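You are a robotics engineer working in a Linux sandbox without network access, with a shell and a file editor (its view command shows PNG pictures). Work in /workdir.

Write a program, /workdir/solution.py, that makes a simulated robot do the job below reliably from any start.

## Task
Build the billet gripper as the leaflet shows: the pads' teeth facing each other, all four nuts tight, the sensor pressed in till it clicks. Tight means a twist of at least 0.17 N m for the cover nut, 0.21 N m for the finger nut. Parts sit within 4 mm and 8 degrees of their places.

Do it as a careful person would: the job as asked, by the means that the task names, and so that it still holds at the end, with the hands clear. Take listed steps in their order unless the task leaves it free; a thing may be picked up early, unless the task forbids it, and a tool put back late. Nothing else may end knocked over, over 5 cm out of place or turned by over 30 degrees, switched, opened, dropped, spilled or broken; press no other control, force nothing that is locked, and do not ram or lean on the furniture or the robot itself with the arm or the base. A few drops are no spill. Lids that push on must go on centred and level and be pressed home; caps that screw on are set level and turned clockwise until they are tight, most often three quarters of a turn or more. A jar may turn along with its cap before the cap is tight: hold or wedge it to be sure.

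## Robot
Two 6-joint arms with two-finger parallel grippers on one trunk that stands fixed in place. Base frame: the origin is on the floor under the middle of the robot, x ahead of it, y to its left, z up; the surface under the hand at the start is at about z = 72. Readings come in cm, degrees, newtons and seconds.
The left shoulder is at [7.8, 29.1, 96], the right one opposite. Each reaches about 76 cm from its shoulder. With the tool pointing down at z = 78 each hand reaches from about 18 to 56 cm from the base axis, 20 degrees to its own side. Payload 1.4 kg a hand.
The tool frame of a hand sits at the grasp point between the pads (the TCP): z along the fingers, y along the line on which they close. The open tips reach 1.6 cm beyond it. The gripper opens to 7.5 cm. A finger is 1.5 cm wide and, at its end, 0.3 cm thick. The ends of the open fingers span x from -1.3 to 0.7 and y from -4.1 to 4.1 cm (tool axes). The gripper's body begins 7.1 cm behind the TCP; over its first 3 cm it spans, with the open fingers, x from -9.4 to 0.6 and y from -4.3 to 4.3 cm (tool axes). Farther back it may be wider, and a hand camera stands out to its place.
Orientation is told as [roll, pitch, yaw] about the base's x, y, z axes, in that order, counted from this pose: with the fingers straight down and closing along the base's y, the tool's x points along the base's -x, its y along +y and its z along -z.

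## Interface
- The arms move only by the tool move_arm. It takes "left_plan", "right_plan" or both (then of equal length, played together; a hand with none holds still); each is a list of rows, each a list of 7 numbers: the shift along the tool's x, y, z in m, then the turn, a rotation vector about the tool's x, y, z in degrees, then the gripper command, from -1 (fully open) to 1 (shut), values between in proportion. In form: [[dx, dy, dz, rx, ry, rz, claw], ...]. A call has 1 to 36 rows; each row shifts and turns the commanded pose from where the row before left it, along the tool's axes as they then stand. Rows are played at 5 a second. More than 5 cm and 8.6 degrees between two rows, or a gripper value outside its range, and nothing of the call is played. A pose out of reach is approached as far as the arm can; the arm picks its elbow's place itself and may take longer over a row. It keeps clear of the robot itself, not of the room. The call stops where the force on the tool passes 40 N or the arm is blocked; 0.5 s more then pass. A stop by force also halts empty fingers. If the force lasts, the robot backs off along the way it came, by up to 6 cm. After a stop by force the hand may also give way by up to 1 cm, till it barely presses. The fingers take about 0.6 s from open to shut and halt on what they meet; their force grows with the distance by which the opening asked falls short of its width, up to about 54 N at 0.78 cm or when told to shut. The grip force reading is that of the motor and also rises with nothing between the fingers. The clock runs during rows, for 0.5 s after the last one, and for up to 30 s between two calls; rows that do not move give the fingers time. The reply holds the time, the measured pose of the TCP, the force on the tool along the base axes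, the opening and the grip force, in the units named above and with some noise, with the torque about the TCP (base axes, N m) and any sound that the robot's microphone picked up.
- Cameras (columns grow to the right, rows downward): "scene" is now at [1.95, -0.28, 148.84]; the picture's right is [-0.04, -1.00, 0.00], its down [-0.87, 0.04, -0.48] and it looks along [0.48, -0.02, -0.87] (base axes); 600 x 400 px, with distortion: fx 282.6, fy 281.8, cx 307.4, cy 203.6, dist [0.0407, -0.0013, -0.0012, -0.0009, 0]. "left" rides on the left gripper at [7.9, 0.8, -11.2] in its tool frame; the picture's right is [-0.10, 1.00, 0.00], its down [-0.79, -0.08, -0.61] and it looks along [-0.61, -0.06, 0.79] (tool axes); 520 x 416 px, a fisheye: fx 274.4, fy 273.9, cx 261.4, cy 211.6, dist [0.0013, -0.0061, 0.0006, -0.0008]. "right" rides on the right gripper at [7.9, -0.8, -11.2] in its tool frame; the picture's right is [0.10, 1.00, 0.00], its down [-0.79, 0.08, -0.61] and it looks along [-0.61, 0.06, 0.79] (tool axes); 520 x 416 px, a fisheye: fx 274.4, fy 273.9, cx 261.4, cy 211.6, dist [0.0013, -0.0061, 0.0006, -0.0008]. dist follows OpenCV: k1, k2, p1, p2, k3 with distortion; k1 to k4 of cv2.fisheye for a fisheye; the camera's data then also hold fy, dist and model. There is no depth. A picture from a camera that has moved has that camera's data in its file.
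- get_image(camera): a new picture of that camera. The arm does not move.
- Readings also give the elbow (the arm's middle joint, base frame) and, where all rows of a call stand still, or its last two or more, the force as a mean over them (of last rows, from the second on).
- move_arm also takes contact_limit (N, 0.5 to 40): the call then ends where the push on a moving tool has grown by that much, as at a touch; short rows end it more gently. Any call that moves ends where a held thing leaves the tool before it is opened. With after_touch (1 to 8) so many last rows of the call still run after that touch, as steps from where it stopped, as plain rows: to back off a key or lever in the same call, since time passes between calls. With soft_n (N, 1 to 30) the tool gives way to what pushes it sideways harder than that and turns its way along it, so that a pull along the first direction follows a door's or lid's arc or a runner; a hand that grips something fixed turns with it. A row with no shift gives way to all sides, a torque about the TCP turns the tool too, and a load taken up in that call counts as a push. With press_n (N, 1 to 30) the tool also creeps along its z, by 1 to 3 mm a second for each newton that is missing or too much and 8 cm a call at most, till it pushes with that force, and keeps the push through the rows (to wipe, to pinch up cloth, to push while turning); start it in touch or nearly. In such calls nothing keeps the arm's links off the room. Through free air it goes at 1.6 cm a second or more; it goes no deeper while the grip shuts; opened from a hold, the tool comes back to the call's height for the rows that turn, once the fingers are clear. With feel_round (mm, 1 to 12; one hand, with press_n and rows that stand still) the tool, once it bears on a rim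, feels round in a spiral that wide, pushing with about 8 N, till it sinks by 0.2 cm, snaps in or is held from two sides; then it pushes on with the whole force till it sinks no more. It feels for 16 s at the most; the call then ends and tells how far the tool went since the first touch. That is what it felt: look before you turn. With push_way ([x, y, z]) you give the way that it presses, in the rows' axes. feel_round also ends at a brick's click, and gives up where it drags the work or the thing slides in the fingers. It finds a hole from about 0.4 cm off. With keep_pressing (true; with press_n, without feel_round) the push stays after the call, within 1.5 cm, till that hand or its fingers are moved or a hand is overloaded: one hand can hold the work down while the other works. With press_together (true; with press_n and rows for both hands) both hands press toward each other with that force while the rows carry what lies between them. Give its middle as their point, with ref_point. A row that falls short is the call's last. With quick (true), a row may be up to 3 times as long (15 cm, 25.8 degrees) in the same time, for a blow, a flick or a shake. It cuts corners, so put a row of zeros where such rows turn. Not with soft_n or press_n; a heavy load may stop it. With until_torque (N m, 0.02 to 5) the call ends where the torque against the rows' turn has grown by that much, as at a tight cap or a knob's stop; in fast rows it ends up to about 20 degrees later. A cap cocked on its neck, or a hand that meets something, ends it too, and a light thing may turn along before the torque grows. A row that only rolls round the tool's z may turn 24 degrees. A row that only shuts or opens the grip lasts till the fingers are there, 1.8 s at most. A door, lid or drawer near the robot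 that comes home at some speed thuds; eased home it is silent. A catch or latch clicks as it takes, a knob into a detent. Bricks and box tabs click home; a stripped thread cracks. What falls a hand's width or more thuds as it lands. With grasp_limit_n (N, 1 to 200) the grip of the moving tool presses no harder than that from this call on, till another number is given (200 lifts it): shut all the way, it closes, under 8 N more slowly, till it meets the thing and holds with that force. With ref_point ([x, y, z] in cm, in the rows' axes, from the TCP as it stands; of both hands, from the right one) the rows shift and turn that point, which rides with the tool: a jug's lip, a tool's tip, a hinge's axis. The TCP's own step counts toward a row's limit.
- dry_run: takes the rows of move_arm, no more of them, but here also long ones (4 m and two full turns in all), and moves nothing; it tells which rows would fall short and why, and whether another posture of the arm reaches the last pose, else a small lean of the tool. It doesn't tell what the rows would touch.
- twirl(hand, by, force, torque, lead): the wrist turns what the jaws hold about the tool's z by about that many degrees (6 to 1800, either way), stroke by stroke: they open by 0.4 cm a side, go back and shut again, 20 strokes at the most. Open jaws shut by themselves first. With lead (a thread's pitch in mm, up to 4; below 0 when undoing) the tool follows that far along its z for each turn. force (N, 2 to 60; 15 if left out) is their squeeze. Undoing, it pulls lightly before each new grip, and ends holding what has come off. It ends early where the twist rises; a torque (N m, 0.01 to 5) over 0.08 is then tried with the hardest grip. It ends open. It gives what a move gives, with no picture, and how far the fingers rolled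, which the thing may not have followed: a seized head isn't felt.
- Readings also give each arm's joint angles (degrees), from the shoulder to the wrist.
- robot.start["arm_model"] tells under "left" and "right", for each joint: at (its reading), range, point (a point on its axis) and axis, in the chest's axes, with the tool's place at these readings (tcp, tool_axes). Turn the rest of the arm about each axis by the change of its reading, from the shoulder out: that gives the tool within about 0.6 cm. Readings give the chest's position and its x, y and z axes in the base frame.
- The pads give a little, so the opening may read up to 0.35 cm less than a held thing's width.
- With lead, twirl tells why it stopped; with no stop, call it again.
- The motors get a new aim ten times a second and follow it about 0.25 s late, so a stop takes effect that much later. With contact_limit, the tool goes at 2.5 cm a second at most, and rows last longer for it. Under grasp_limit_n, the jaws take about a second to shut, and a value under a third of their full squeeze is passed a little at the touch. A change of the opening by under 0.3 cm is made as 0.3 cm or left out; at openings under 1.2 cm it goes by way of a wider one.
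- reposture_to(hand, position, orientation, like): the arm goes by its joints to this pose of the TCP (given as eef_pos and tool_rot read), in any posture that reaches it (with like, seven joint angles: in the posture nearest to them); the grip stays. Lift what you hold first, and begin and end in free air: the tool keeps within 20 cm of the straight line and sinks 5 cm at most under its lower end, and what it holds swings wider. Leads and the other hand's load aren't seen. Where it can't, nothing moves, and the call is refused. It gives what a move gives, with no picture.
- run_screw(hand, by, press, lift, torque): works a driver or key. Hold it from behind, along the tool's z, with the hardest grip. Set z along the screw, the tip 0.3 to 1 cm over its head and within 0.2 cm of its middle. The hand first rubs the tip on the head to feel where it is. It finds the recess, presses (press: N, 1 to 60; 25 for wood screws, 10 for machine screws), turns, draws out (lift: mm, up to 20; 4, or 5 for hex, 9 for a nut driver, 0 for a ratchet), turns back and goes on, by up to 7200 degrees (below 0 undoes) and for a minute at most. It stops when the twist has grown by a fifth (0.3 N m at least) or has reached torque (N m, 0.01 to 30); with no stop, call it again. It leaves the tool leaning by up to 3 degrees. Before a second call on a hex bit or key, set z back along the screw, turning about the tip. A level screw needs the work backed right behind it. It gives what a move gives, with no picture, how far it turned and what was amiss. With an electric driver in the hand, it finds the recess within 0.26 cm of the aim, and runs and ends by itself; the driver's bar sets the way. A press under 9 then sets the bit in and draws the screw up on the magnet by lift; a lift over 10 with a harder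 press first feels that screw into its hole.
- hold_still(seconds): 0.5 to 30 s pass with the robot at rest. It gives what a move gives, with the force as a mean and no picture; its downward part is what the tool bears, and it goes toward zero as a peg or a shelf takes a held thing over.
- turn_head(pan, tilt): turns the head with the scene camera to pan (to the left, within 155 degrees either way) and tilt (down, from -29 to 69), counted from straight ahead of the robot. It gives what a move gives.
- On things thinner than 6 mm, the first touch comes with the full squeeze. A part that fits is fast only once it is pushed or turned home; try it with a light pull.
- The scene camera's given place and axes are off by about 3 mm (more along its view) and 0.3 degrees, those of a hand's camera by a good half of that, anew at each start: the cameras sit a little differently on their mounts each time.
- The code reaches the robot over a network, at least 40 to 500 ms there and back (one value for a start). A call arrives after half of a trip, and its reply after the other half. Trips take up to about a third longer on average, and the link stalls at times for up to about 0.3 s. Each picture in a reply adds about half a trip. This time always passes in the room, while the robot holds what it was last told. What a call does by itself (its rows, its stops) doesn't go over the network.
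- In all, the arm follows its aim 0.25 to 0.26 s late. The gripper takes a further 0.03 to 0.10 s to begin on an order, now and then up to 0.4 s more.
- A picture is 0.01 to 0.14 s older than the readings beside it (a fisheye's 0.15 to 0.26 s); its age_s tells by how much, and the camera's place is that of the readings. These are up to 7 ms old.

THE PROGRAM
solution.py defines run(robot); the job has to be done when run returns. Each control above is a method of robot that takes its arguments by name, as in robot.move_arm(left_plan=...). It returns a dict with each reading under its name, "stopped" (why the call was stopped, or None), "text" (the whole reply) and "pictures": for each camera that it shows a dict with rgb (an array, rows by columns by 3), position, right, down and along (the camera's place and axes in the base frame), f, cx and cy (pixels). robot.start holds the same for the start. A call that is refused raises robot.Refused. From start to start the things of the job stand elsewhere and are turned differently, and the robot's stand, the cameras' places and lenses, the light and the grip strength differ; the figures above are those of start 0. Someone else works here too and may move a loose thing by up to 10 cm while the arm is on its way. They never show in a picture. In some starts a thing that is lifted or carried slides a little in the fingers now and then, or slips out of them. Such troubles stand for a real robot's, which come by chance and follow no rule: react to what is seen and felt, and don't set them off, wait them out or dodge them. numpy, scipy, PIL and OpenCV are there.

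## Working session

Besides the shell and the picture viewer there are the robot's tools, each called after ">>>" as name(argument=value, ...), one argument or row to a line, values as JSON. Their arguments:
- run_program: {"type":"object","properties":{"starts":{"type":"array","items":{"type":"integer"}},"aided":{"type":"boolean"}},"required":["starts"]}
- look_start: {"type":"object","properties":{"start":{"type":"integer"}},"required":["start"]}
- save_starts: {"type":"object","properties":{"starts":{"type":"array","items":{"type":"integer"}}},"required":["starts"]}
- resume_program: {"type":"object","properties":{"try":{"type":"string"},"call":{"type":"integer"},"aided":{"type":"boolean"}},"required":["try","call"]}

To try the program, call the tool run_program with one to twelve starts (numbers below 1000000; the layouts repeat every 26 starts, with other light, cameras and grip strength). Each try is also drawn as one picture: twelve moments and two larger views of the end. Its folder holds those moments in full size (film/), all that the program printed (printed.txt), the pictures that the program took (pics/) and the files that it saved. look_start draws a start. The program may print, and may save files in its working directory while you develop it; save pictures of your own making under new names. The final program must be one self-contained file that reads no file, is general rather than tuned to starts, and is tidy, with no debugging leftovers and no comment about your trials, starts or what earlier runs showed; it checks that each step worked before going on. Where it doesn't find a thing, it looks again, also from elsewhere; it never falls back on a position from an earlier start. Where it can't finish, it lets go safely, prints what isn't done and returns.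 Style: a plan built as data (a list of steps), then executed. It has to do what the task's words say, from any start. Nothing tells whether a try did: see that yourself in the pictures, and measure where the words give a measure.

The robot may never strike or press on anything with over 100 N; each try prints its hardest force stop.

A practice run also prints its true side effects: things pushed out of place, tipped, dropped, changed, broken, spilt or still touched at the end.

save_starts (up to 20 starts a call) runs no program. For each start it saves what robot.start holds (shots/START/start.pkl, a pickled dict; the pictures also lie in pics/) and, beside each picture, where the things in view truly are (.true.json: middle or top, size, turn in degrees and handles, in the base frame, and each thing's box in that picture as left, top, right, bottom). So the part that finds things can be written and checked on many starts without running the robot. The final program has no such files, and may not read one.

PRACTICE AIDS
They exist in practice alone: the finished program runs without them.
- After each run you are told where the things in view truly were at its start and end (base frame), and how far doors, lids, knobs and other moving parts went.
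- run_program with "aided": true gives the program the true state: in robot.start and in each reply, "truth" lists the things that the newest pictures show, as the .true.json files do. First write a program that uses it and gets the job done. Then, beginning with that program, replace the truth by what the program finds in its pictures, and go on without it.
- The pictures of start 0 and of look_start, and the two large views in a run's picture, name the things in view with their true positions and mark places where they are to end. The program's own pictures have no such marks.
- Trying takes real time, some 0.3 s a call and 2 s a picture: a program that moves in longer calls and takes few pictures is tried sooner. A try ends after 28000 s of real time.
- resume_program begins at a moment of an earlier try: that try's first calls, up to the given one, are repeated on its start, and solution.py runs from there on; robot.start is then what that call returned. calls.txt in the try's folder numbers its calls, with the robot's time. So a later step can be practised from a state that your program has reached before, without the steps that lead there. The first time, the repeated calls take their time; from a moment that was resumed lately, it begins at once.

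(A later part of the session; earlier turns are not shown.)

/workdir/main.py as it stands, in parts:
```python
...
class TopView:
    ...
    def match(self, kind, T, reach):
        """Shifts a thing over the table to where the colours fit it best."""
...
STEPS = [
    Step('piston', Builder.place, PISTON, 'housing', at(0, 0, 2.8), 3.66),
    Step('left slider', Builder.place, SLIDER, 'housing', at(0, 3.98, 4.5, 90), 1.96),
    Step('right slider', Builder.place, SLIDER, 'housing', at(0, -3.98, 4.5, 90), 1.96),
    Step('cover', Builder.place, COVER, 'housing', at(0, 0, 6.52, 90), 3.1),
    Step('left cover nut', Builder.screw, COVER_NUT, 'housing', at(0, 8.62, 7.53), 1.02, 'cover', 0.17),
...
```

```bash
cd /workdir && cat > a6.py <<'E'
import re,sys,glob,numpy as np
from main import STEPS
np.set_printoptions(precision=2,suppress=True,linewidth=200)
R={}
for f in sorted(glob.glob('runs/%s_start*/log.txt'%sys.argv[1])):
    k=0; cur=None
    for l in open(f):
        m=re.match(r'== saved (\d+) ',l)
        if m: k=int(m.group(1))
        if k>12: break
        if re.match(r'#\d+ hover',l): cur=[]; R.setdefault(STEPS[k].kind.name,[]).append((f.split('/')[1][4:],cur))
        m=re.match(r'#\d+ (tap|down|pushed|turned|pulled) .*\[([^\[]*)\]$',l.strip())
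        if m: cur.append(m.group(1)[:2].replace('ta','')+'%.2f'%float(m.group(2).split()[2]))
for k,v in R.items():
    print(k)
    for r,c in v: print('  ',r,' '.join(c[:16]),'...%d'%len(c) if len(c)>16 else '')
E
python a6.py 041 | cut -c1-130
```

```text
piston
   start1 3.07 do1.75 do0.23 do-0.01 
   start10 2.87 do1.48 do0.03 
   start11 3.17 do1.85 do0.36 do-0.00 
   start2 3.02 do1.91 do0.46 do-0.01 
   start3 3.07 do1.96 do1.90 pu1.91 pu1.90 pu1.93 1.11 do0.07 
   start5 3.27 do1.90 do0.18 do-0.02 
   start6 2.91 do1.47 do0.12 
   start7 2.67 do1.40 do-0.01 
   start8 3.83 3.12 do1.87 do0.20 do0.03 
   start9 2.92 do1.17 do0.02 
slider
   start1 1.35 do-0.01 
   start1 1.36 do0.03 
   start10 1.35 do-0.06 
   start10 1.13 do-0.06 
   start11 1.25 do0.07 
   start11 1.29 do0.04 
   start2 1.25 do-0.04 
   start2 1.71 1.57 do0.77 pu0.76 pu0.72 pu0.69 0.68 0.69 0.72 0.73 0.70 0.69 0.72 0.69 0.71 0.70 ...30
   start2 1.40 do0.39 do0.03 
   start3 1.19 do-0.09 
   start3 1.46 do0.10 
   start5 1.34 do0.20 do-0.04 
   start5 2.01 1.22 do0.08 
   start6 1.70 1.66 1.79 1.64 do1.40 pu1.32 pu1.35 pu1.32 1.96 1.94 1.93 1.92 1.92 1.92 1.88 1.92 ...32
   start6 1.71 1.70 1.73 1.68 1.68 1.69 1.63 do1.33 pu1.34 pu1.40 pu1.31 1.34 1.95 1.94 1.91 1.91 ...35
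   start6 1.40 do0.02 
   start6 1.19 do0.04 
   start7 1.00 do0.04 
   start7 1.52 do0.02 
   start8 1.47 do0.23 do0.01 
   start8 1.35 do0.04 
   start9 1.37 do0.01 
   start9 1.50 do0.07 
cover
   start1 2.35 do1.26 do-0.07 
   start10 2.34 do0.70 do-0.01 
   start11 2.08 do0.77 do0.01 
   start2 2.31 do1.90 pu1.89 pu1.89 pu1.88 1.91 1.82 1.89 1.97 1.17 do0.16 do-0.06 
   start3 2.23 do1.06 do-0.11 
   start5 2.34 do0.94 do-0.07 
   start6 2.42 do0.64 do-0.07 
   start7 2.40 do1.15 do0.04 
   start9 2.34 do0.80 do0.01 
cover nut
   start1 0.62 tu0.43 pu0.52 
   start1 1.10 1.10 1.10 1.11 0.69 tu0.66 pu0.70 
   start10 0.54 tu0.45 pu0.52 
   start10 0.65 tu0.55 pu0.64 
   start11 0.57 tu0.68 pu0.73 
   start11 0.63 tu0.60 pu0.56 
   start2 0.99 0.96 0.97 1.00 1.00 0.98 0.96 0.99 0.99 0.95 1.01 0.97 1.01 1.01 0.97 0.99 ...24
   start2 1.08 0.98 0.99 1.00 1.01 0.99 1.13 1.00 1.03 1.03 1.17 0.99 1.01 1.09 1.00 0.98 ...24
   start2 1.39 1.12 1.22 1.53 0.99 1.33 1.04 1.32 1.20 1.23 1.53 1.03 1.07 1.02 1.02 1.15 ...24
   start2 0.58 tu0.51 pu0.52 
   start2 1.15 1.10 1.11 1.12 1.15 1.10 1.13 1.15 1.11 1.11 1.10 1.16 1.13 1.15 1.12 1.13 ...25
   start3 0.99 0.57 tu0.36 pu0.54 
   start3 0.61 tu0.63 pu0.66 
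   start5 0.56 tu0.40 pu0.50 
   start6 0.48 tu0.24 pu0.30 
   start6 1.25 1.22 1.24 1.25 1.21 1.24 1.23 1.17 1.21 1.22 1.21 1.17 1.15 1.20 1.20 1.19 ...23
   start7 1.02 1.06 1.06 1.05 0.65 tu0.51 pu0.58 
   start7 0.67 tu0.64 pu0.57 
   start9 1.13 0.74 tu0.52 pu0.57 
   start9 0.60 tu0.52 pu0.64 
finger
   start1 1.59 do0.43 do0.09 
   start10 1.69 do0.19 do-0.02 
   start10 1.61 do0.07 
   start11 1.78 do0.63 do0.13 
   start11 1.61 do0.51 do-0.01 
   start2 1.48 do1.34 pu1.34 pu1.36 pu1.35 0.46 do0.03 
   start2 1.53 do0.37 do0.31 pu0.32 pu0.29 pu0.29 0.32 0.30 0.30 0.29 0.29 0.33 0.30 0.30 0.26 0.31 ...30
   start2 1.52 do1.48 pu1.47 pu1.50 pu1.50 1.50 1.51 1.53 1.56 0.44 do0.28 pu0.23 
   start3 1.74 do0.64 do0.19 
   start3 1.47 do0.31 do0.09 
   start6 1.47 do1.34 pu1.37 pu1.37 pu1.35 0.64 do0.04 
   start6 1.47 do0.10 
   start7 1.66 do0.13 
   start7 1.83 do0.59 do0.16 
   start9 1.37 do0.11 
   start9 1.37 do0.08 
finger nut
   start10 0.78 tu0.65 pu0.72 
   start10 0.60 tu0.59 pu1.97 
   start10 0.61 tu0.62 pu1.83 
   start10 0.62 tu0.58 pu2.00 
   start10 0.76 tu0.66 pu0.74 
   start11 0.88 1.22 0.85 tu0.86 pu0.92 
   start11 1.03 0.67 tu0.63 pu0.68 
   start2 1.25 0.90 1.27 1.24 0.86 0.90 1.25 0.90 0.89 0.89 0.91 0.92 0.91 0.87 1.23 1.23 ...24
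   start2 0.88 0.89 0.85 tu0.73 pu0.82 
   start2 1.27 1.26 1.23 1.28 1.28 1.26 1.29 0.92 1.29 1.27 1.30 1.27 0.94 1.29 1.25 1.26 ...24
   start2 0.94 0.92 1.29 1.26 0.95 1.27 0.90 1.25 1.25 0.90 1.28 1.29 1.27 1.26 0.92 1.29 ...24
   start2 1.27 1.33 1.27 1.26 1.27 1.24 0.94 1.27 1.26 1.29 1.25 0.94 1.28 0.97 1.22 1.27 ...24
   start2 1.21 1.24 1.24 1.22 1.24 1.20 1.19 1.21 1.27 1.23 1.18 0.92 1.22 1.22 0.86 1.24 ...24
   start2 1.22 1.21 1.21 1.18 1.20 1.18 1.21 1.21 1.17 1.21 1.24 0.83 tu0.76 pu0.83 
   start3 0.73 tu0.65 pu1.89 
   start3 0.75 tu0.66 pu1.50 
   start3 0.77 tu0.69 pu1.62 
   start3 1.11 1.13 1.09 1.11 1.12 1.09 1.07 1.08 1.14 0.24 tu0.04 pu0.81 
   start3 1.08 1.08 1.08 1.07 1.07 1.06 1.07 1.11 1.05 1.10 1.07 1.08 1.11 1.08 1.06 1.12 ...24
   start3 1.06 1.06 1.07 1.04 1.07 1.04 1.03 1.06 1.08 0.36 tu0.11 pu1.37 
   start3 1.15 1.18 1.13 1.17 1.15 1.16 1.11 1.16 1.15 1.15 1.16 1.15 1.17 1.11 1.16 1.14 ...24
   start3 1.15 1.15 1.14 1.15 1.16 1.13 1.15 1.14 1.11 1.16 1.17 1.16 1.13 1.13 1.16 1.16 ...25
   start3 1.15 1.15 1.18 1.16 1.18 1.17 1.15 1.18 1.15 1.18 1.22 1.13 1.19 1.14 1.16 1.16 ...25
   start6 1.19 1.15 1.19 0.84 tu0.72 pu0.74 
   start6 0.85 0.88 1.25 1.27 1.22 1.23 0.91 1.28 1.23 0.93 1.26 1.27 1.23 1.26 0.90 1.25 ...24
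   start6 1.20 1.20 0.91 1.24 0.87 1.21 0.84 tu0.80 pu0.83 
   start7 1.33 1.32 1.33 1.31 1.33 1.33 1.36 1.35 1.35 1.37 1.33 1.36 1.34 1.34 1.32 1.36 ...24
   start7 0.96 1.00 0.98 1.33 1.37 1.36 1.32 1.36 1.33 1.38 1.39 1.33 0.99 0.98 1.37 0.98 ...24
   start7 0.93 0.95 1.29 1.31 1.31 1.33 1.35 1.34 1.35 1.32 1.33 1.35 1.36 1.35 1.40 1.34 ...24
   start7 1.27 1.25 1.25 1.23 1.28 1.27 0.89 1.26 1.24 0.91 1.27 1.24 1.25 1.24 0.95 1.25 ...24
   start7 1.26 1.23 1.25 1.27 1.29 1.23 1.24 1.25 1.23 0.88 0.89 1.25 0.86 1.26 1.23 1.26 ...24
   start7 1.23 0.94 1.25 1.27 0.90 1.24 0.91 1.28 1.26 0.90 1.23 1.29 1.24 1.24 0.93 0.90 ...24
   start7 0.95 0.97 1.28 1.28 1.28 1.27 0.94 1.33 1.31 1.32 1.27 1.30 1.31 1.28 1.30 1.27 ...24
   start7 0.94 0.93 1.27 0.93 0.99 1.31 1.31 1.29 1.33 1.30 1.31 1.28 0.96 1.34 1.34 1.28 ...24
   start7 1.29 1.30 1.28 1.32 1.30 1.34 1.30 0.96 1.34 1.31 1.31 1.28 1.28 1.31 1.29 1.31 ...24
   start7 1.31 1.33 1.31 1.31 1.28 1.30 1.32 1.32 1.30 0.96 1.30 1.32 1.28 1.29 0.99 1.31 ...24
   start7 1.27 1.28 1.33 1.30 1.29 1.30 1.28 1.28 1.28 1.32 1.33 1.28 1.29 1.34 0.98 0.98 ...24
   start7 1.31 1.29 1.31 1.31 1.30 1.28 1.32 1.32 1.30 1.30 1.33 1.27 1.31 1.28 0.95 1.32 ...24
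   start9 0.91 0.89 1.15 0.87 0.91 1.22 1.23 0.88 1.22 0.87 0.89 1.24 0.90 0.91 1.25 0.91 ...24
   start9 1.19 1.24 1.25 1.20 1.23 1.23 1.22 0.90 0.86 0.87 0.87 0.90 0.92 0.89 1.25 0.86 ...24
   start9 1.25 1.21 1.25 1.24 1.22 1.21 1.25 0.89 0.87 0.88 0.91 1.21 0.90 1.17 1.22 0.85 ...24
   start9 0.93 0.91 1.29 0.92 0.93 1.25 0.91 1.31 1.24 0.93 0.91 1.23 0.92 1.23 1.22 1.25 ...24
   start9 0.90 0.88 1.16 1.25 1.27 0.95 0.90 1.31 1.23 0.93 1.24 0.94 1.22 1.29 0.94 1.25 ...24
   start9 0.94 0.94 1.24 0.90 0.92 1.27 0.90 1.28 1.24 1.24 1.25 1.22 1.28 0.90 0.90 1.29 ...24
   start9 1.31 1.31 1.26 1.29 1.29 1.31 1.30 1.31 1.30 1.29 1.31 1.31 1.28 1.28 0.96 0.94 ...24
   start9 1.29 0.94 0.89 1.31 1.29 1.30 0.95 0.92 1.27 1.28 1.25 1.29 0.91 1.28 0.93 1.30 ...24
   start9 1.25 1.23 1.20 0.91 0.91 1.25 0.94 0.93 1.27 0.90 1.25 0.91 0.90 0.87 0.91 1.25 ...24
   start9 1.29 1.28 0.96 0.92 0.94 0.95 0.94 0.94 0.94 0.94 0.96 0.95 0.95 0.98 0.95 0.95 ...24
   start9 0.88 0.91 0.94 0.96 0.93 0.93 0.94 0.97 0.96 0.96 0.95 0.96 0.95 0.96 0.98 0.95 ...24
   start9 0.93 0.95 0.95 0.97 0.95 0.96 1.00 0.93 0.96 0.97 0.93 0.95 1.28 1.28 0.94 1.30 ...24
pad
   start10 0.26 do-0.23 
   start10 0.26 do-0.25 
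   start11 0.24 do-0.07 
   start11 0.72 do-0.02 
   start2 0.92 1.00 0.43 do-0.10 
   start2 0.36 do-0.10 
   start6 0.40 do-0.21 
   start6 0.34 do-0.16 
sensor
   start10 1.38 1.41 1.55 1.35 1.45 1.18 do-0.05 
   start11 1.52 1.36 1.41 1.12 do0.05 
   start2 1.26 do0.03 
```

```bash
cd /workdir && awk '/saved 2 /{f=1} f' runs/041_start2/log.txt | cut -c1-150 | head -32; echo ======; awk '/saved 1 /{f=1} f' runs/041_start6/log.txt | cut -c1-150 | head -36
```

```text
== saved 2 at call 113 time 198.9 real 163
   TRUE jaw slider [61.2, -0.6, 74.8] 127.0 0
   TRUE jaw slider [50.8, 12.8, 79.4] 89.0 0
#115 carry slider right 2.0 final Grip(point=(0, 0, 3.05), across=90, width=2.74, cost=0, skew=0, short=0) 40.02 39.97
#121 pick miss [ 0.   -0.06 -0.09 -0.56 -0.09 -0.38]
#122 closed 2.73 2.74
#128 hover [-0.03 -0.06  3.   -0.04  0.7   0.14]
#130 witness [ 0.07 -0.07  2.89 -0.12  0.67  0.14]
#131 lower [-0.24 -0.4   2.09 -0.51  0.86 -0.25]
#132 own [-0.27 -0.36  2.1  -0.54  0.72 -0.18]
#133 witness [-0.26 -0.36  2.1  -0.56  0.7  -0.16]
#136 tap [0. 0.] [-0.02  0.04 -0.16] [ 0.09 -0.02 -0.27] [ 0.03 -0.07  1.71 -0.04  0.16 -0.27]
#142 tap [-0.04  0.04] [-0.01  0.05 -0.24] [ 0.17  0.09 -0.35] [ 0.07  0.    1.57 -0.19  0.03 -0.35]
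#143 down [ 0.08  0.04  0.77  0.24 -0.33 -0.32]
#144 pushed [ 0.06  0.04  0.76  0.15 -0.34 -0.41]
#145 pushed [-0.12  0.02  0.72  0.02 -0.06 -0.22]
#146 pushed [-0.08  0.01  0.69 -0.01 -0.1  -0.29]
#155 tap [0. 0.] [-0.12 -0.02 -0.14] [-0.09 -0.05 -0.29] [-0.09 -0.06  0.68 -0.11 -0.36 -0.29]
#161 tap [-0.04  0.04] [-0.08  0.06 -0.21] [-0.03  0.09 -0.37] [-0.03  0.09  0.69  0.36 -0.16 -0.37]
#170 tap [ 0.01 -0.08] [-0.11 -0.11 -0.52] [-0.05 -0.1  -0.56] [-0.04 -0.09  0.72 -0.09 -0.36 -0.56]
#178 tap [0.06 0.08] [-0.07  0.09 -0.08] [-0.05  0.14 -0.11] [-0.04  0.15  0.73  0.36 -0.46 -0.11]
#182 tap [-0.12 -0.02] [-0.12  0.   -0.29] [-0.05  0.07 -0.36] [-0.05  0.07  0.7   0.05 -0.26 -0.36]
#190 tap [ 0.11 -0.07] [-0.05 -0.13 -0.65] [-0.01 -0.15 -0.63] [-0.02 -0.15  0.69 -0.18 -0.54 -0.63]
#196 tap [-0.04  0.14] [-0.06  0.16 -0.14] [-0.05  0.17 -0.21] [-0.04  0.18  0.72  0.58 -0.44 -0.21]
#200 tap [-0.07 -0.14] [-0.06 -0.12 -0.53] [-0.05 -0.01 -0.53] [-0.05 -0.01  0.69  0.21 -0.54 -0.53]
#208 tap [0.16 0.06] [-0.05 -0.02 -0.53] [ 0.05  0.04 -0.52] [ 0.05  0.05  0.71  0.21 -0.64 -0.52]
#214 tap [-0.17  0.07] [-0.19  0.01 -0.37] [-0.07  0.04 -0.52] [-0.07  0.04  0.7   0.21 -0.27 -0.52]
#222 tap [ 0.08 -0.17] [-0.03 -0.24 -0.15] [-0.05 -0.12 -0.12] [-0.06 -0.12  0.68 -0.27 -0.65 -0.12]
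#230 tap [0.06 0.19] [-0.04  0.17  0.19] [0.01 0.22 0.06] [ 0.02  0.23  0.72  0.56 -0.73  0.06]
#236 tap [-0.18 -0.1 ] [-0.13 -0.06 -0.16] [ 0.02 -0.03 -0.33] [ 0.02 -0.03  0.71  0.05 -0.56 -0.33]
#244 tap [ 0.21 -0.05] [ 0.01 -0.07 -0.34] [ 0.12  0.18 -0.24] [ 0.11  0.17  0.67  0.35 -0.92 -0.24]
#250 tap [-0.13  0.18] [-0.1   0.21  0.06] [-0.02  0.28  0.  ] [-0.01  0.28  0.71  0.82 -0.36  0.  ]
======
== saved 1 at call 77 time 131.8 real 99
   TRUE wedge piston [50.8, 9.1, 78.2] -52.0 0
#81 carry slider left 3.25 final Grip(point=(0, 0, 3.05), across=0, width=2.1, cost=0, skew=0, short=0) 35.02 34.98
  #86 l sees slider q0.65 n208 blur 1.8 surprise 4.1
#90 pick miss [ 0.16 -0.2  -0.11 -0.58 -0.21 -0.15]
#91 closed 2.42 2.1
#95 carry slider left 3.08 final Grip(point=(0, 0, 3.05), across=0, width=2.1, cost=0, skew=0, short=0) 35.02 34.97
#105 pick miss [-0.2   0.24 -0.79  0.19  1.12 -0.44]
#106 closed 2.14 2.1
  #108 l sees slider(held) q0.64 n221 blur 2.1 surprise 3.6
#110 hover [-0.1  -0.05  3.1   0.12  0.29 -0.29]
  #112 r sees slider(held) q0.61 n86 blur 1.3 surprise 6.5
#112 witness [-0.17 -0.01  3.03  0.12  0.38 -0.26]
#113 lower [-0.12 -0.03  2.41  0.04  0.07 -0.2 ]
#114 own [-0.12  0.02  2.43 -0.    0.2  -0.04]
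  #115 r sees slider(held) q0.66 n85 blur 1.3 surprise 6.6
#115 witness [-0.12  0.02  2.43 -0.    0.2  -0.04]
#118 tap [0. 0.] [-0.05 -0.   -0.08] [ 0.11 -0.09 -0.28] [ 0.01 -0.07  1.7   0.07  0.38 -0.28]
#126 tap [-0.04  0.04] [ 0.06 -0.   -0.39] [ 0.07  0.04 -0.41] [-0.05  0.07  1.66  0.45  0.38 -0.41]
#130 tap [ 0.01 -0.08] [ 0.02 -0.06 -0.26] [ 0.28 -0.08 -0.16] [ 0.22 -0.07  1.79  0.16 -0.28 -0.16]
#136 tap [0.06 0.08] [ 0.02  0.13 -0.11] [ 0.08  0.06 -0.26] [-0.04  0.09  1.64  0.66  0.31 -0.26]
#137 down [ 0.03 -0.11  1.4  -0.22  0.16 -0.01]
#138 pushed [ 0.06 -0.21  1.32 -0.35 -0.06 -0.08]
#139 pushed [ 0.03 -0.31  1.35 -0.41 -0.   -0.11]
#140 pushed [ 0.07 -0.16  1.32 -0.2  -0.07 -0.05]
#145 tap [0. 0.] [ 0.02 -0.02 -0.2 ] [ 0.08 -0.05 -0.17] [ 0.32 -0.1   1.96  0.14 -0.82 -0.17]
#151 tap [-0.04  0.04] [ 0.1  -0.11 -0.29] [ 0.05 -0.13 -0.29] [ 0.28 -0.18  1.94  0.02 -0.86 -0.29]
#157 tap [ 0.01 -0.08] [ 0.12 -0.19 -0.42] [ 0.12 -0.21 -0.37] [ 0.35 -0.27  1.93 -0.1  -0.51 -0.37]
#163 tap [0.06 0.08] [ 0.2  -0.08 -0.28] [ 0.11 -0.24 -0.31] [ 0.33 -0.29  1.92 -0.19 -0.57 -0.31]
#169 tap [-0.12 -0.02] [ 0.17 -0.08 -0.46] [ 0.13 -0.25 -0.6 ] [ 0.35 -0.3   1.92 -0.32 -0.75 -0.6 ]
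#175 tap [ 0.11 -0.07] [ 0.18 -0.19 -0.56] [ 0.12 -0.28 -0.6 ] [ 0.34 -0.33  1.92 -0.42 -0.71 -0.6 ]
#181 tap [-0.04  0.14] [ 0.21 -0.09 -0.68] [ 0.12 -0.27 -0.74] [ 0.33 -0.32  1.88 -0.23 -0.84 -0.74]
#187 tap [-0.07 -0.14] [ 0.15 -0.27  0.05] [ 0.1  -0.33 -0.04] [ 0.33 -0.38  1.92 -0.69 -0.39 -0.04]
#193 tap [0.16 0.06] [ 0.21 -0.13  0.11] [ 0.1  -0.31 -0.09] [ 0.32 -0.35  1.89 -0.69 -0.44 -0.09]
#199 tap [-0.17  0.07] [ 0.09 -0.13 -0.21] [ 0.1  -0.26 -0.24] [ 0.31 -0.31  1.89 -0.61 -0.55 -0.24]
#205 tap [ 0.08 -0.17] [ 0.14 -0.27 -0.33] [ 0.1  -0.36 -0.46] [ 0.32 -0.41  1.92 -0.72 -0.6  -0.46]
```

```bash
cd /workdir; ls; wc -l src/*.py dev.py; ls runs | tail -20
```

```text
H.pkl
__pycache__
a1.pkl
a1.py
a2.py
a3.py
a4.py
a5.py
a6.py
ba.py
ba0.py
build.sh
camT.pkl
chk.py
dev.py
dry.pkl
ds.py
e1.py
ed.py
geo.py
hT.pkl
hT1.0.pkl
hT1.3.pkl
hT1.5.pkl
hT1.8.pkl
hT2.2.pkl
kin.py
main.py
models.py
mont.py
mot.py
pics
plot.py
runs
shots
solution.py
src
src_037
start0
t1.py
t10.py
t11.py
t12.py
t13.py
t14.py
t15.py
t2.py
t3.py
t4.py
t5.py
t6.py
t7.py
t8.py
t9.py
tr.py
v
v.png
vis.py
   182 src/1_geo.py
   286 src/2_shapes.py
   301 src/3_pictures.py
   354 src/4_state.py
   152 src/5_plan.py
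   294 src/6_look.py
   419 src/7_fit.py
   210 src/8_nuts.py
    51 src/9_steps.py
   146 dev.py
  2395 total
034_start0
035_start0
036_start0
037_start1
037_start2
037_start3
037_start4
038_start3
039_start3
040_start3
041_start1
041_start10
041_start11
041_start2
041_start3
041_start5
041_start6
041_start7
041_start8
041_start9
```

```bash
cd /workdir; cat src/1_geo.py src/2_shapes.py
```

```text
"""Builds the billet gripper as the leaflet shows.

The head camera finds the housing and the loose parts, the hand cameras measure them closely, and a
Kalman filter learns the errors of the arms from those pictures. Lengths are in cm, joint angles in
degrees, poses are 4x4 matrices in the base frame.
"""
from collections import namedtuple
from itertools import product

import cv2
import numpy as np
from scipy.spatial import ConvexHull
from scipy.spatial.transform import Rotation

TABLE = 72.0
UP = np.array([0.0, 0.0, 1.0])
RAD = np.pi / 180


def trace(*what):
    pass


class Trouble(Exception):
    """A step did not work out."""


# ---------------------------------------------------------------- rigid motions

def pose(place=(0, 0, 0), axes=np.eye(3)):
    T = np.eye(4)
    T[:3, :3], T[:3, 3] = axes, place
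    return T


def shift(x=0.0, y=0.0, z=0.0):
    return pose((x, y, z))


def twist(v):
    """The pose that shifts by v[:3] and turns by the rotation vector v[3:]."""
    return pose(v[:3], cv2.Rodrigues(np.array(v[3:], float))[0])


def untwist(T):
    return np.r_[T[:3, 3], Rotation.from_matrix(T[:3, :3]).as_rotvec()]


def turn(axis, degrees):
    c, s = np.cos(degrees * RAD), np.sin(degrees * RAD)
    i, j = {'x': (1, 2), 'y': (2, 0), 'z': (0, 1)}[axis]
    T = np.zeros((*np.shape(c), 4, 4)) + np.eye(4)
    T[..., i, i], T[..., i, j], T[..., j, i], T[..., j, j] = c, -s, s, c
    return T


def inverse(T):
    return pose(-T[:3, :3].T @ T[:3, 3], T[:3, :3].T)


def apply(T, points):
    return np.asarray(points, float) @ T[:3, :3].T + T[:3, 3]


def adjoint(T):
    A = np.zeros((6, 6))
    A[:3, :3] = A[3:, 3:] = T[:3, :3]
    A[:3, 3:] = np.cross(T[:3, 3], T[:3, :3].T).T
    return A


def gap(A, B):
    """Distance and angle in degrees between two poses."""
    v = untwist(inverse(A) @ B)
    return np.linalg.norm(v[:3]), np.linalg.norm(v[3:]) / RAD


def spread(*sigmas):
    """Covariance of a pose from three lengths and three angles in degrees."""
    return np.diag((np.array(sigmas, float) * [1, 1, 1, RAD, RAD, RAD]) ** 2)


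def ramp(x, low, high):
    return np.clip((x - low) / (high - low), 0, 1)


# ---------------------------------------------------------------- kinematics

SIDES = {'left': 1.0, 'right': -1.0}
DOWN = turn('y', 180)
LOWEST = np.array([-148.0, -88, 17, -88, 2, -118])
HIGHEST = np.array([173.0, 118, 175, 88, 178, 118])
UPPER, FORE, CROOK, WRIST = 26.4, np.hypot(24.5, 6.0), np.arctan2(6.0, 24.5), 7.404
TOOL = np.array([4.4, 0.0, 16.635])
STIFFNESS = np.array([80.0, 80, 80, 10, 10, 10]) * RAD
FRICTION = np.array([0.26, 0.11, 0.46, 0.4, 0.38, 0.38])
GEAR_LOSS = np.array([0, 0.1, 0, 0, 0, 0])


def shoulder(side):
    return np.array([6.01, 30 * side, 96.01])


def frames(side, q):
    """The frame after each joint, for one or many sets of joint angles."""
    q = np.moveaxis(q, -1, 0)
    base = pose(shoulder(side)) @ turn('z', -side * q[0])
    upper = base @ shift(2) @ turn('y', q[1])
    fore = upper @ shift(z=UPPER) @ turn('y', q[2])
    link = fore @ shift(-6, 0, 24.5) @ turn('y', q[3] - 180)
    wrist = link @ shift(z=-WRIST) @ turn('x', side * (q[4] - 90))
    return base, upper, fore, link, wrist, wrist @ turn('z', side * q[5])


def forward(side, q):
    return frames(side, q)[-1] @ DOWN @ pose(TOOL)


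def chain(side, q):
    """The tool's pose, and a point on and the direction of each joint's axis."""
    all_frames = np.array(frames(side, q))
    signs = np.array([-side, 1, 1, 1, side, side])[:, None]
    return all_frames[-1] @ DOWN @ pose(TOOL), all_frames[:, :3, 3], signs * all_frames[range(6), :3, [2, 1, 1, 1, 0, 2]]


def jacobian(side, q, point):
    """Shift of a point that rides with the tool, and the tool's turn, for one degree of each joint."""
    _, points, axes = chain(side, q)
    return np.vstack([np.cross(axes, point - points).T, axes.T]) * RAD


def joints(side, T):
    """Joint angles for one or many tool poses; NaN where the arm is too short."""
    R = T[..., :3, :3]
    x, y, z = np.moveaxis(T[..., :3, 3] - R @ TOOL - shoulder(side), -1, 0)
    pan = np.arctan2(y, x)
    c, s = np.cos(pan)[..., None], np.sin(pan)[..., None]
    out, across = c * R[..., 0, :] + s * R[..., 1, :], c * R[..., 1, :] - s * R[..., 0, :]
    pitch = np.arctan2(-out[..., 2], -R[..., 2, 2])
    r, z = np.hypot(x, y) - 2 + WRIST * np.sin(pitch), z + WRIST * np.cos(pitch)
    k = (r * r + z * z - UPPER ** 2 - FORE ** 2) / (2 * UPPER * FORE)
    bend = np.arccos(np.where(np.abs(k) <= 1, k, np.nan))
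    lift = np.arctan2(r, z) - np.arctan2(FORE * np.sin(bend), UPPER + FORE * np.cos(bend))
    lean, roll = np.arcsin(np.clip(across[..., 2], -1, 1)), np.arctan2(-across[..., 0], across[..., 1])
    return np.stack([-side * pan, lift, bend + CROOK, pitch + np.pi - lift - bend - CROOK,
                     np.pi / 2 + side * lean, side * roll], -1) / RAD


def room(q):
    """Degrees left to the nearest joint limit; negative when out of reach."""
    return np.nan_to_num(np.minimum(q - LOWEST, HIGHEST - q).min(-1), nan=-90.0)


HULL = np.array([(x, k * y, z) for k in (1, -1) for x, y, z in (
    (0.7, 4.1, 1.6), (-0.5, 4.1, 1.6), (-4, 4.7, -1.5), (0.7, 4.7, -2), (0.7, 6.2, -5.5), (-4, 6.2, -5.5), (-9, 6.2, -6.3),
    (0.7, 2.4, -9.5), (-9.4, 2.4, -9.5), (-4.4, 3.6, -15), (-8, 0, -15), (-0.8, 0, -15), (4, 1, -11.5),
    (8.8, 1.5, -10.3), (10, 1.5, -12.1), (8.4, 1.5, -13.6))])


def from_body(tools):
    """The distance of a hand from the robot's shelf and shoulders, for one or many tool poses."""
    x, y, z = np.moveaxis(tools[..., :3, :3] @ HULL.T + tools[..., :3, 3:], -2, 0)
    shelf = np.array([x - 14.9, np.abs(y) - 42.8, np.abs(z - 82.1) - 3])
    column = np.array([np.hypot(x - 6.2, np.abs(y) - 30) - 4.4, np.abs(z - 89.6) - 9.7])
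    return np.min([np.linalg.norm(np.maximum(d, 0), axis=0) + np.minimum(d.max(0), 0) for d in (shelf, column)], (0, -1))


def gravity_load(side, q):
    """Rough torque of the arm's own weight on each joint, in N m."""
    tool, points, axes = chain(side, q)
    masses = ((1, (points[1] + points[2]) / 2, 1.3), (2, (points[2] + points[3]) / 2, 1.0),
              (3, (points[3] + points[4]) / 2, 0.45), (4, points[4], 0.4), (5, points[4] + 7 * tool[:3, 2], 0.75))
    load = np.zeros(6)
    for last, centre, mass in masses:
        load[:last + 1] += (axes * np.cross(centre - points, -UP)).sum(1)[:last + 1] * mass * 0.0981
    return load


def aim(place, heading, tilt):
    """Tool pose whose fingers lean from straight down towards the heading."""
    return pose(place) @ turn('z', heading) @ turn('y', -tilt) @ DOWN


# ---------------------------------------------------------------- shapes

Solid = namedtuple('Solid', 'corners planes colour marks')


def circle(x, y, r, z, n=12):
    a = np.arange(n) * 2 * np.pi / n
    return np.c_[x + r * np.cos(a), y + r * np.sin(a), np.full(n, z)]


def square(x0, x1, y0, y1, z):
    return np.array([(x0, y0, z), (x1, y0, z), (x1, y1, z), (x0, y1, z)], float)


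class Shape:
    """A thing as coloured convex solids, with sample points on the edges that a camera can see."""

    def __init__(self, step=0.15):
        self.step, self.solids, self.cones = step, [], []
        self.points, self.tangents, self.faces = np.zeros((0, 3)), np.zeros((0, 3)), np.zeros((0, 6))

    def add_edge(self, points, tangents, faces=np.zeros(6)):
        self.points = np.vstack([self.points, points])
        self.tangents = np.vstack([self.tangents, np.broadcast_to(tangents, points.shape)])
        self.faces = np.vstack([self.faces, np.tile(faces, (len(points), 1))])

    def line(self, a, b, faces=np.zeros(6)):
        """With the normals of its two faces, the line counts only where it is on the outline."""
        length = np.linalg.norm(b - a)
        n = max(1, round(length / self.step))
        self.add_edge(a + np.outer(np.arange(1, n + 1) / (n + 1), b - a), (b - a) / length, faces)

    def loop(self, corners, outline=0):
        for i, side in enumerate([(-1, 0), (0, -1), (1, 0), (0, 1)]):
            self.line(corners[i], corners[i - 1], [*side, 0, 0, 0, outline])

    def ring(self, x, y, r, z):
        n = max(12, round(2 * np.pi * r / self.step))
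        self.add_edge(circle(x, y, r, z, n), np.cross(UP, circle(0, 0, 1, 0, n)))

    def solid(self, colour, *corners):
        corners = np.vstack(corners)
        self.solids.append(Solid(corners, np.unique(ConvexHull(corners).equations.round(5), axis=0), colour, []))

    def box(self, colour, x0, x1, y0, y1, z0, z1):
        foot, top = square(x0, x1, y0, y1, z0), square(x0, x1, y0, y1, z1)
        self.solid(colour, foot, top)
        self.loop(foot)
        self.loop(top)
        for a, b in zip(foot, top):
            self.line(a, b)

    def rod(self, colour, r, z0, z1, x=0.0, y=0.0, taper=0.0, rims='top foot'):
        self.solid(colour, circle(x, y, r, z0), circle(x, y, r - taper, z1))
        n = max(1, round((z1 - z0) / self.step))
        self.cones.append((x, y, r, taper / (z1 - z0), z0, (np.arange(n) + 0.5) / n * (z1 - z0)))
        if 'top' in rims:
            self.ring(x, y, r - taper, z1)
        if 'foot' in rims:
            self.ring(x, y, r, z0)

    def hole(self, x, y, r, z):
        self.ring(x, y, r, z)
        self.solids[-1].marks.append((circle(x, y, r, z), None))

    def window(self, corners, colour=None):
        self.loop(corners)
        self.solids[-1].marks.append((corners, colour))

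    def corners(self):
        return np.vstack([solid.corners for solid in self.solids])

    def edges(self, eye):
        """Points and directions of the fixed edges and of the round parts' outlines."""
        points, tangents = [self.points], [self.tangents]
        for x, y, r, slope, z0, z in self.cones:
            towards = np.arctan2(eye[1] - y, eye[0] - x)
            half = np.arccos(np.clip((r - slope * (eye[2] - z0)) / np.hypot(eye[0] - x, eye[1] - y), -1, 1))
            for a in (towards - half, towards + half):
                c, s = np.cos(a), np.sin(a)
                points.append(np.c_[x + (r - slope * z) * c, y + (r - slope * z) * s, z0 + z])
                tangents.append(np.tile(np.array([-slope * c, -slope * s, 1]) / np.hypot(1, slope), (len(z), 1)))
        return np.vstack(points), np.vstack(tangents)

    def holds(self, points):
        """Which points lie inside a solid, and not in one of its holes."""
        inside = np.zeros(len(points), bool)
        for solid in self.solids:
            within = (points @ solid.planes[:, :3].T + solid.planes[:, 3] < 0).all(1)
            for corners, _ in solid.marks:
                within &= ((points < corners.min(0)) | (points > corners.max(0)))[:, :2].any(1)
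            inside |= within
        return inside

    def hides(self, points, eye, grow=-0.015):
        """Which points the solids cover, seen from the eye."""
        hidden = np.zeros(len(points), bool)
        for solid in self.solids:
            normals = solid.planes[:, :3].T
            rate = (eye - points) @ normals
            t = (grow - solid.planes[:, 3] - points @ normals) / np.where(np.abs(rate) < 1e-9, 1e-9, rate)
            hidden |= np.where(rate < 0, t, 0).max(1) < np.where(rate >= 0, t, 1).min(1)
        return hidden


def housing_shape():
    """x points to the back, y to the left; the label and the sensor's bracket are at the front."""
    s = Shape(0.3)
    foot, top = square(-5.5, 5.5, -12, 12, 0), square(-5.5, 5.5, -12, 12, 0.58)
    s.solid('teal', foot, top)
    s.loop(foot, -1)
    s.loop(top, 1)
    s.solid('metal', circle(0, 0, 4.1, 0.58), circle(0, 0, 4.1, 1.92))
    s.box('metal', -2.81, 2.81, -10, 10, 1.92, 6.46)
    s.window(square(-1.3, 1.3, -6.55, 6.55, 6.46), 'dark')
    s.loop(np.array([(-2.83, 2.99, 2.72), (-2.83, 9.05, 2.72), (-2.83, 9.05, 4.45), (-2.83, 2.99, 4.45)]))
    s.box('metal', -5.19, -2.81, -9.41, -7.02, 3.92, 5.84)
    s.hole(-4.09, -8.22, 0.63, 5.84)
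    for y in (8.62, -8.62):
        s.rod('metal', 0.25, 6.46, 8.55, y=y, rims='top')
    return s


def block_shape():
    s = Shape(0.2)
    s.box('white', -1.8, 1.8, -2.2, 2.2, 0, 2.15)
    s.hole(0, 0, 0.66, 2.15)
    return s


def piston_shape():
    s = Shape()
    s.rod('yellow', 1.22, 0, 1.5)
    s.rod('yellow', 1.22, 1.5, 3.5, taper=0.67, rims='')
    s.rod('yellow', 0.55, 3.5, 6.62, rims='')
    s.rod('yellow', 0.55, 6.62, 6.8, taper=0.1, rims='top')
    return s


def slider_shape():
    s = Shape()
    s.box('grey', -2.45, 2.45, -1.25, 1.25, 0, 1.85)
    s.box('grey', -1.37, 1.37, -1.05, 1.05, 1.85, 3.05)
    s.box('grey', -0.77, 0.77, -0.77, 0.77, 3.05, 4.35)
    s.rod('grey', 0.36, 4.35, 5.6, rims='top')
    return s


def cover_shape():
    s = Shape(0.25)
    s.box('grey', -10, 10, -2.8, 2.8, 0, 1)
    s.hole(0, 0, 0.69, 1)
    for side in (1, -1):
        s.hole(side * 8.61, 0, 0.36, 1)
        s.window(square(side * 3.95 - 1.66, side * 3.95 + 1.66, -1.19, 1.19, 1))
    return s


def finger_shape():
    s = Shape(0.2)
    s.box('blue', -1.39, 1.39, 2.41, 5.55, 0, 1.5)
    s.window(square(-0.86, 0.86, 3.1, 4.82, 1.5))
    s.box('blue', -1.08, 1.08, -1.72, 2.41, 0, 1.45)
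    s.box('blue', -1.08, 1.08, -5.55, -1.72, 0, 0.55)
    for y in (-2.74, -4.65):
        s.rod('grey', 0.23, 0.55, 1.7, y=y, rims='top')
    return s


def pad_shape():
    """The teeth face along x."""
    s = Shape()
    s.box('orange', -1.5, 1.18, -1.7, 1.7, 0, 1.6)
    for y in (0.955, -0.955):
        s.hole(-0.41, y, 0.28, 1.6)
    s.solid('dark', square(1.18, 1.5, -1.7, 1.7, 0), square(1.18, 1.5, -1.7, 1.7, 1.55))
    return s


def nut_shape(colour, r, height, bore):
    s = Shape()
    s.rod(colour, r, 0.38, height)
    s.hole(0, 0, bore, height)
    s.solid(colour, circle(0, 0, 0.6 * r, 0), circle(0, 0, 0.6 * r, 0.38))
    return s


def sensor_shape():
    """z runs from the end that goes into the bracket to the metal tip."""
    s = Shape(0.12)
    s.rod('green', 0.6, 0, 1.76)
    s.rod('grey', 0.85, 1.76, 2.14)
    s.rod('green', 0.71, 2.14, 4.36)
    s.rod('grey', 0.47, 4.36, 5.1)
    return s


FINGER_OUTLINE = np.array([(0.7, -6.3, 2.45), (0.7, -5.5, 2.45), (0.7, -3, 1.3), (0.7, -1, 0.7), (0.7, 1.1, 0.35),
                           (0.45, 1.6, 0.3), (-0.5, 1.6, 0.3), (-1.3, 0.9, 0.35), (-3.4, -1, 0.7),
                           (-5.6, -3, 1.3), (-8.4, -5.5, 2.45), (-9, -6.3, 2.45)])


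def gripper_shape(opening):
    s = Shape()
    for side in (1, -1):
        for outline in (FINGER_OUTLINE[2:-2], FINGER_OUTLINE[[0, 1, 2, -3, -2, -1]]):
            s.solid('dark', [(x, side * (opening / 2 + k * thick), z) for x, z, thick in outline for k in (0, 1)])
    s.solid('dark', square(-9.4, 0.7, -5.2, 5.2, -20), square(-9.4, 0.7, -5.2, 5.2, -6.3))
    return s


def fingertips_shape():
    """The outline of the wide open fingers as the hand's own camera sees it."""
    s = Shape(0.08)
    outline = np.array([(-5.6, 4.19, -3), (-3.4, 3.96, -1), (-1.3, 3.79, 0.9), (-0.45, 3.78, 1.6), (0.49, 3.78, 1.6),
                        (0.53, 4.03, 1.6), (0.7, 4.055, 1), (0.7, 4.37, -1), (0.7, 5.14, -3)])
    for line in (outline, outline * [1, -1, 1]):
        for a, b in zip(line, line[1:]):
            s.line(a, b)
    return s


def resting(shape, attitude):
    """The pose, over the origin, in which a shape with this attitude lies on z = 0."""
    corners = apply(attitude, shape.corners())
    return pose(np.r_[-(corners.min(0) + corners.max(0))[:2] / 2, -corners[:, 2].min()]) @ attitude


# A grip closes through a point of the thing, along its y turned by `across`. A skewed grip lets the thing
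# swing round as the jaws shut. `short` is how far over its seat it has to be let go; None: not for seating.
Grip = namedtuple('Grip', 'point across width cost skew short', defaults=(0, 0, 0))
ROUND = tuple(range(0, 360, 15))


class Kind:
    """A sort of thing: how it looks, the turns that leave it the same, how it can lie and be held."""

    def __init__(self, name, shape, count=1, spins=(0,), weight=0.0, attitudes=(np.eye(4),), grips=(), nose=(0, 0, 0), lean=0.2):
        self.name, self.shape, self.count, self.spins, self.grips = name, shape, count, spins, grips
        self.colour, self.nose, self.weight, self.lean = shape.solids[0].colour, nose, weight, lean
        self.rests = [resting(shape, attitude) for attitude in attitudes]
        corners = shape.corners()
        self.middle = (corners.min(0) + corners.max(0)) / 2
        self.size = np.ptp(corners, axis=0)

    def attitude(self, T):
        """The number of the rest that is nearest to this pose."""
        return int(np.argmax([max(rest[2, :3] @ (T @ turn('z', spin))[2, :3] for spin in self.spins) for rest in self.rests]))

    def way_up(self, T):
        """The rests through which the thing can be rolled from this pose to the usual one."""
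        k = self.attitude(T)
        return [rest for rest in self.rests[:k + 1] if abs(np.cross(rest[2, :3], self.rests[k][2, :3])[2]) < 0.1]

    def period(self, rest):
        """The turn about the vertical after which the thing looks the same again; 0 if it always does."""
        if abs(rest[2, 2]) < 0.99:
            return 360
        return 0 if self.spins == ROUND else 360 // len(self.spins)


FINGERTIPS = fingertips_shape()
HOUSING = Kind('housing', housing_shape())
BLOCK = Kind('block', block_shape(), spins=(0, 180))
PISTON = Kind('piston', piston_shape(), 1, ROUND, 1.4, [np.eye(4), turn('y', 97.7)], [Grip((0, 0, 5.4), 0, 1.1)])
SLIDER = Kind('slider', slider_shape(), 2, (0, 180), 2.5, [np.eye(4), turn('x', 90), turn('y', 90), turn('y', 119)], [
    Grip((0, 0, 3.05), 0, 2.1), Grip((0, 0, 3.05), 90, 2.74),
    *(Grip((0, 0, 5.2), across, 0.72, 2, short=None) for across in range(0, 180, 15))])
COVER = Kind('cover', cover_shape(), 1, (0, 180), 2.6, grips=[
    *(Grip((x, 0, 0.9), 0, 5.6, abs(x) / 2) for x in (0, -2, 2, -4, 4)), Grip((0, 0, 1.2), 90, 4.58, 6, short=0.6),
    *(Grip((x, 0, 0.9), 0, 5.6, 4 + abs(x) / 2, short=None) for x in (-6, 6))])
COVER_NUT = Kind('cover nut', nut_shape('dark', 1.2, 1.4, 0.33), 2, ROUND, 0.2, grips=[Grip((0, 0, 1.05), 0, 2.4)])
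FINGER = Kind('finger', finger_shape(), 2, weight=0.6, nose=(0, 3.96, 0), lean=5, grips=[
    Grip((0, 3.96, 0.95), 90, 2.78), Grip((0, 0.2, 0.95), 90, 2.16, short=None),
    *(Grip((0, 0.2, 0.95), 90, 2.16, 2 + abs(skew) / 20, skew, None) for skew in (-40, -20, 20, 40)),
    *(Grip((0, -2.74, 1.45), across, 0.46, 6, short=None) for across in (-30, 0, 30))])
FINGER_NUT = Kind('finger nut', nut_shape('yellow', 1.6, 1.5, 0.42), 2, ROUND, 0.3, grips=[Grip((0, 0, 1.05), 0, 3.2)])
PAD = Kind('pad', pad_shape(), 2, weight=0.3, nose=(-0.41, 0, 0), grips=[
    Grip((0, 0, 1.0), 90, 3.0), Grip((-0.2, 0, 1.0), 0, 3.4, 0.3),
    *(Grip((0, 0, 1.0), across, width, 2 + abs(skew) / 20, skew, None)
      for across, width in ((90, 3.0), (0, 3.4)) for skew in (-30, -15, 15, 30))])
SENSOR = Kind('sensor', sensor_shape(), 1, ROUND, 0.15, attitudes=[turn('y', 94)], lean=3, grips=[
    Grip((0, 0, 3.3), 0, 1.42), *(Grip((0, 0, 3.3), 0, 1.42, 2 + abs(skew) / 20, skew, None) for skew in (-45, -25, 25, 45))])
PARTS = (PISTON, SLIDER, COVER, COVER_NUT, FINGER, FINGER_NUT, PAD, SENSOR)
```

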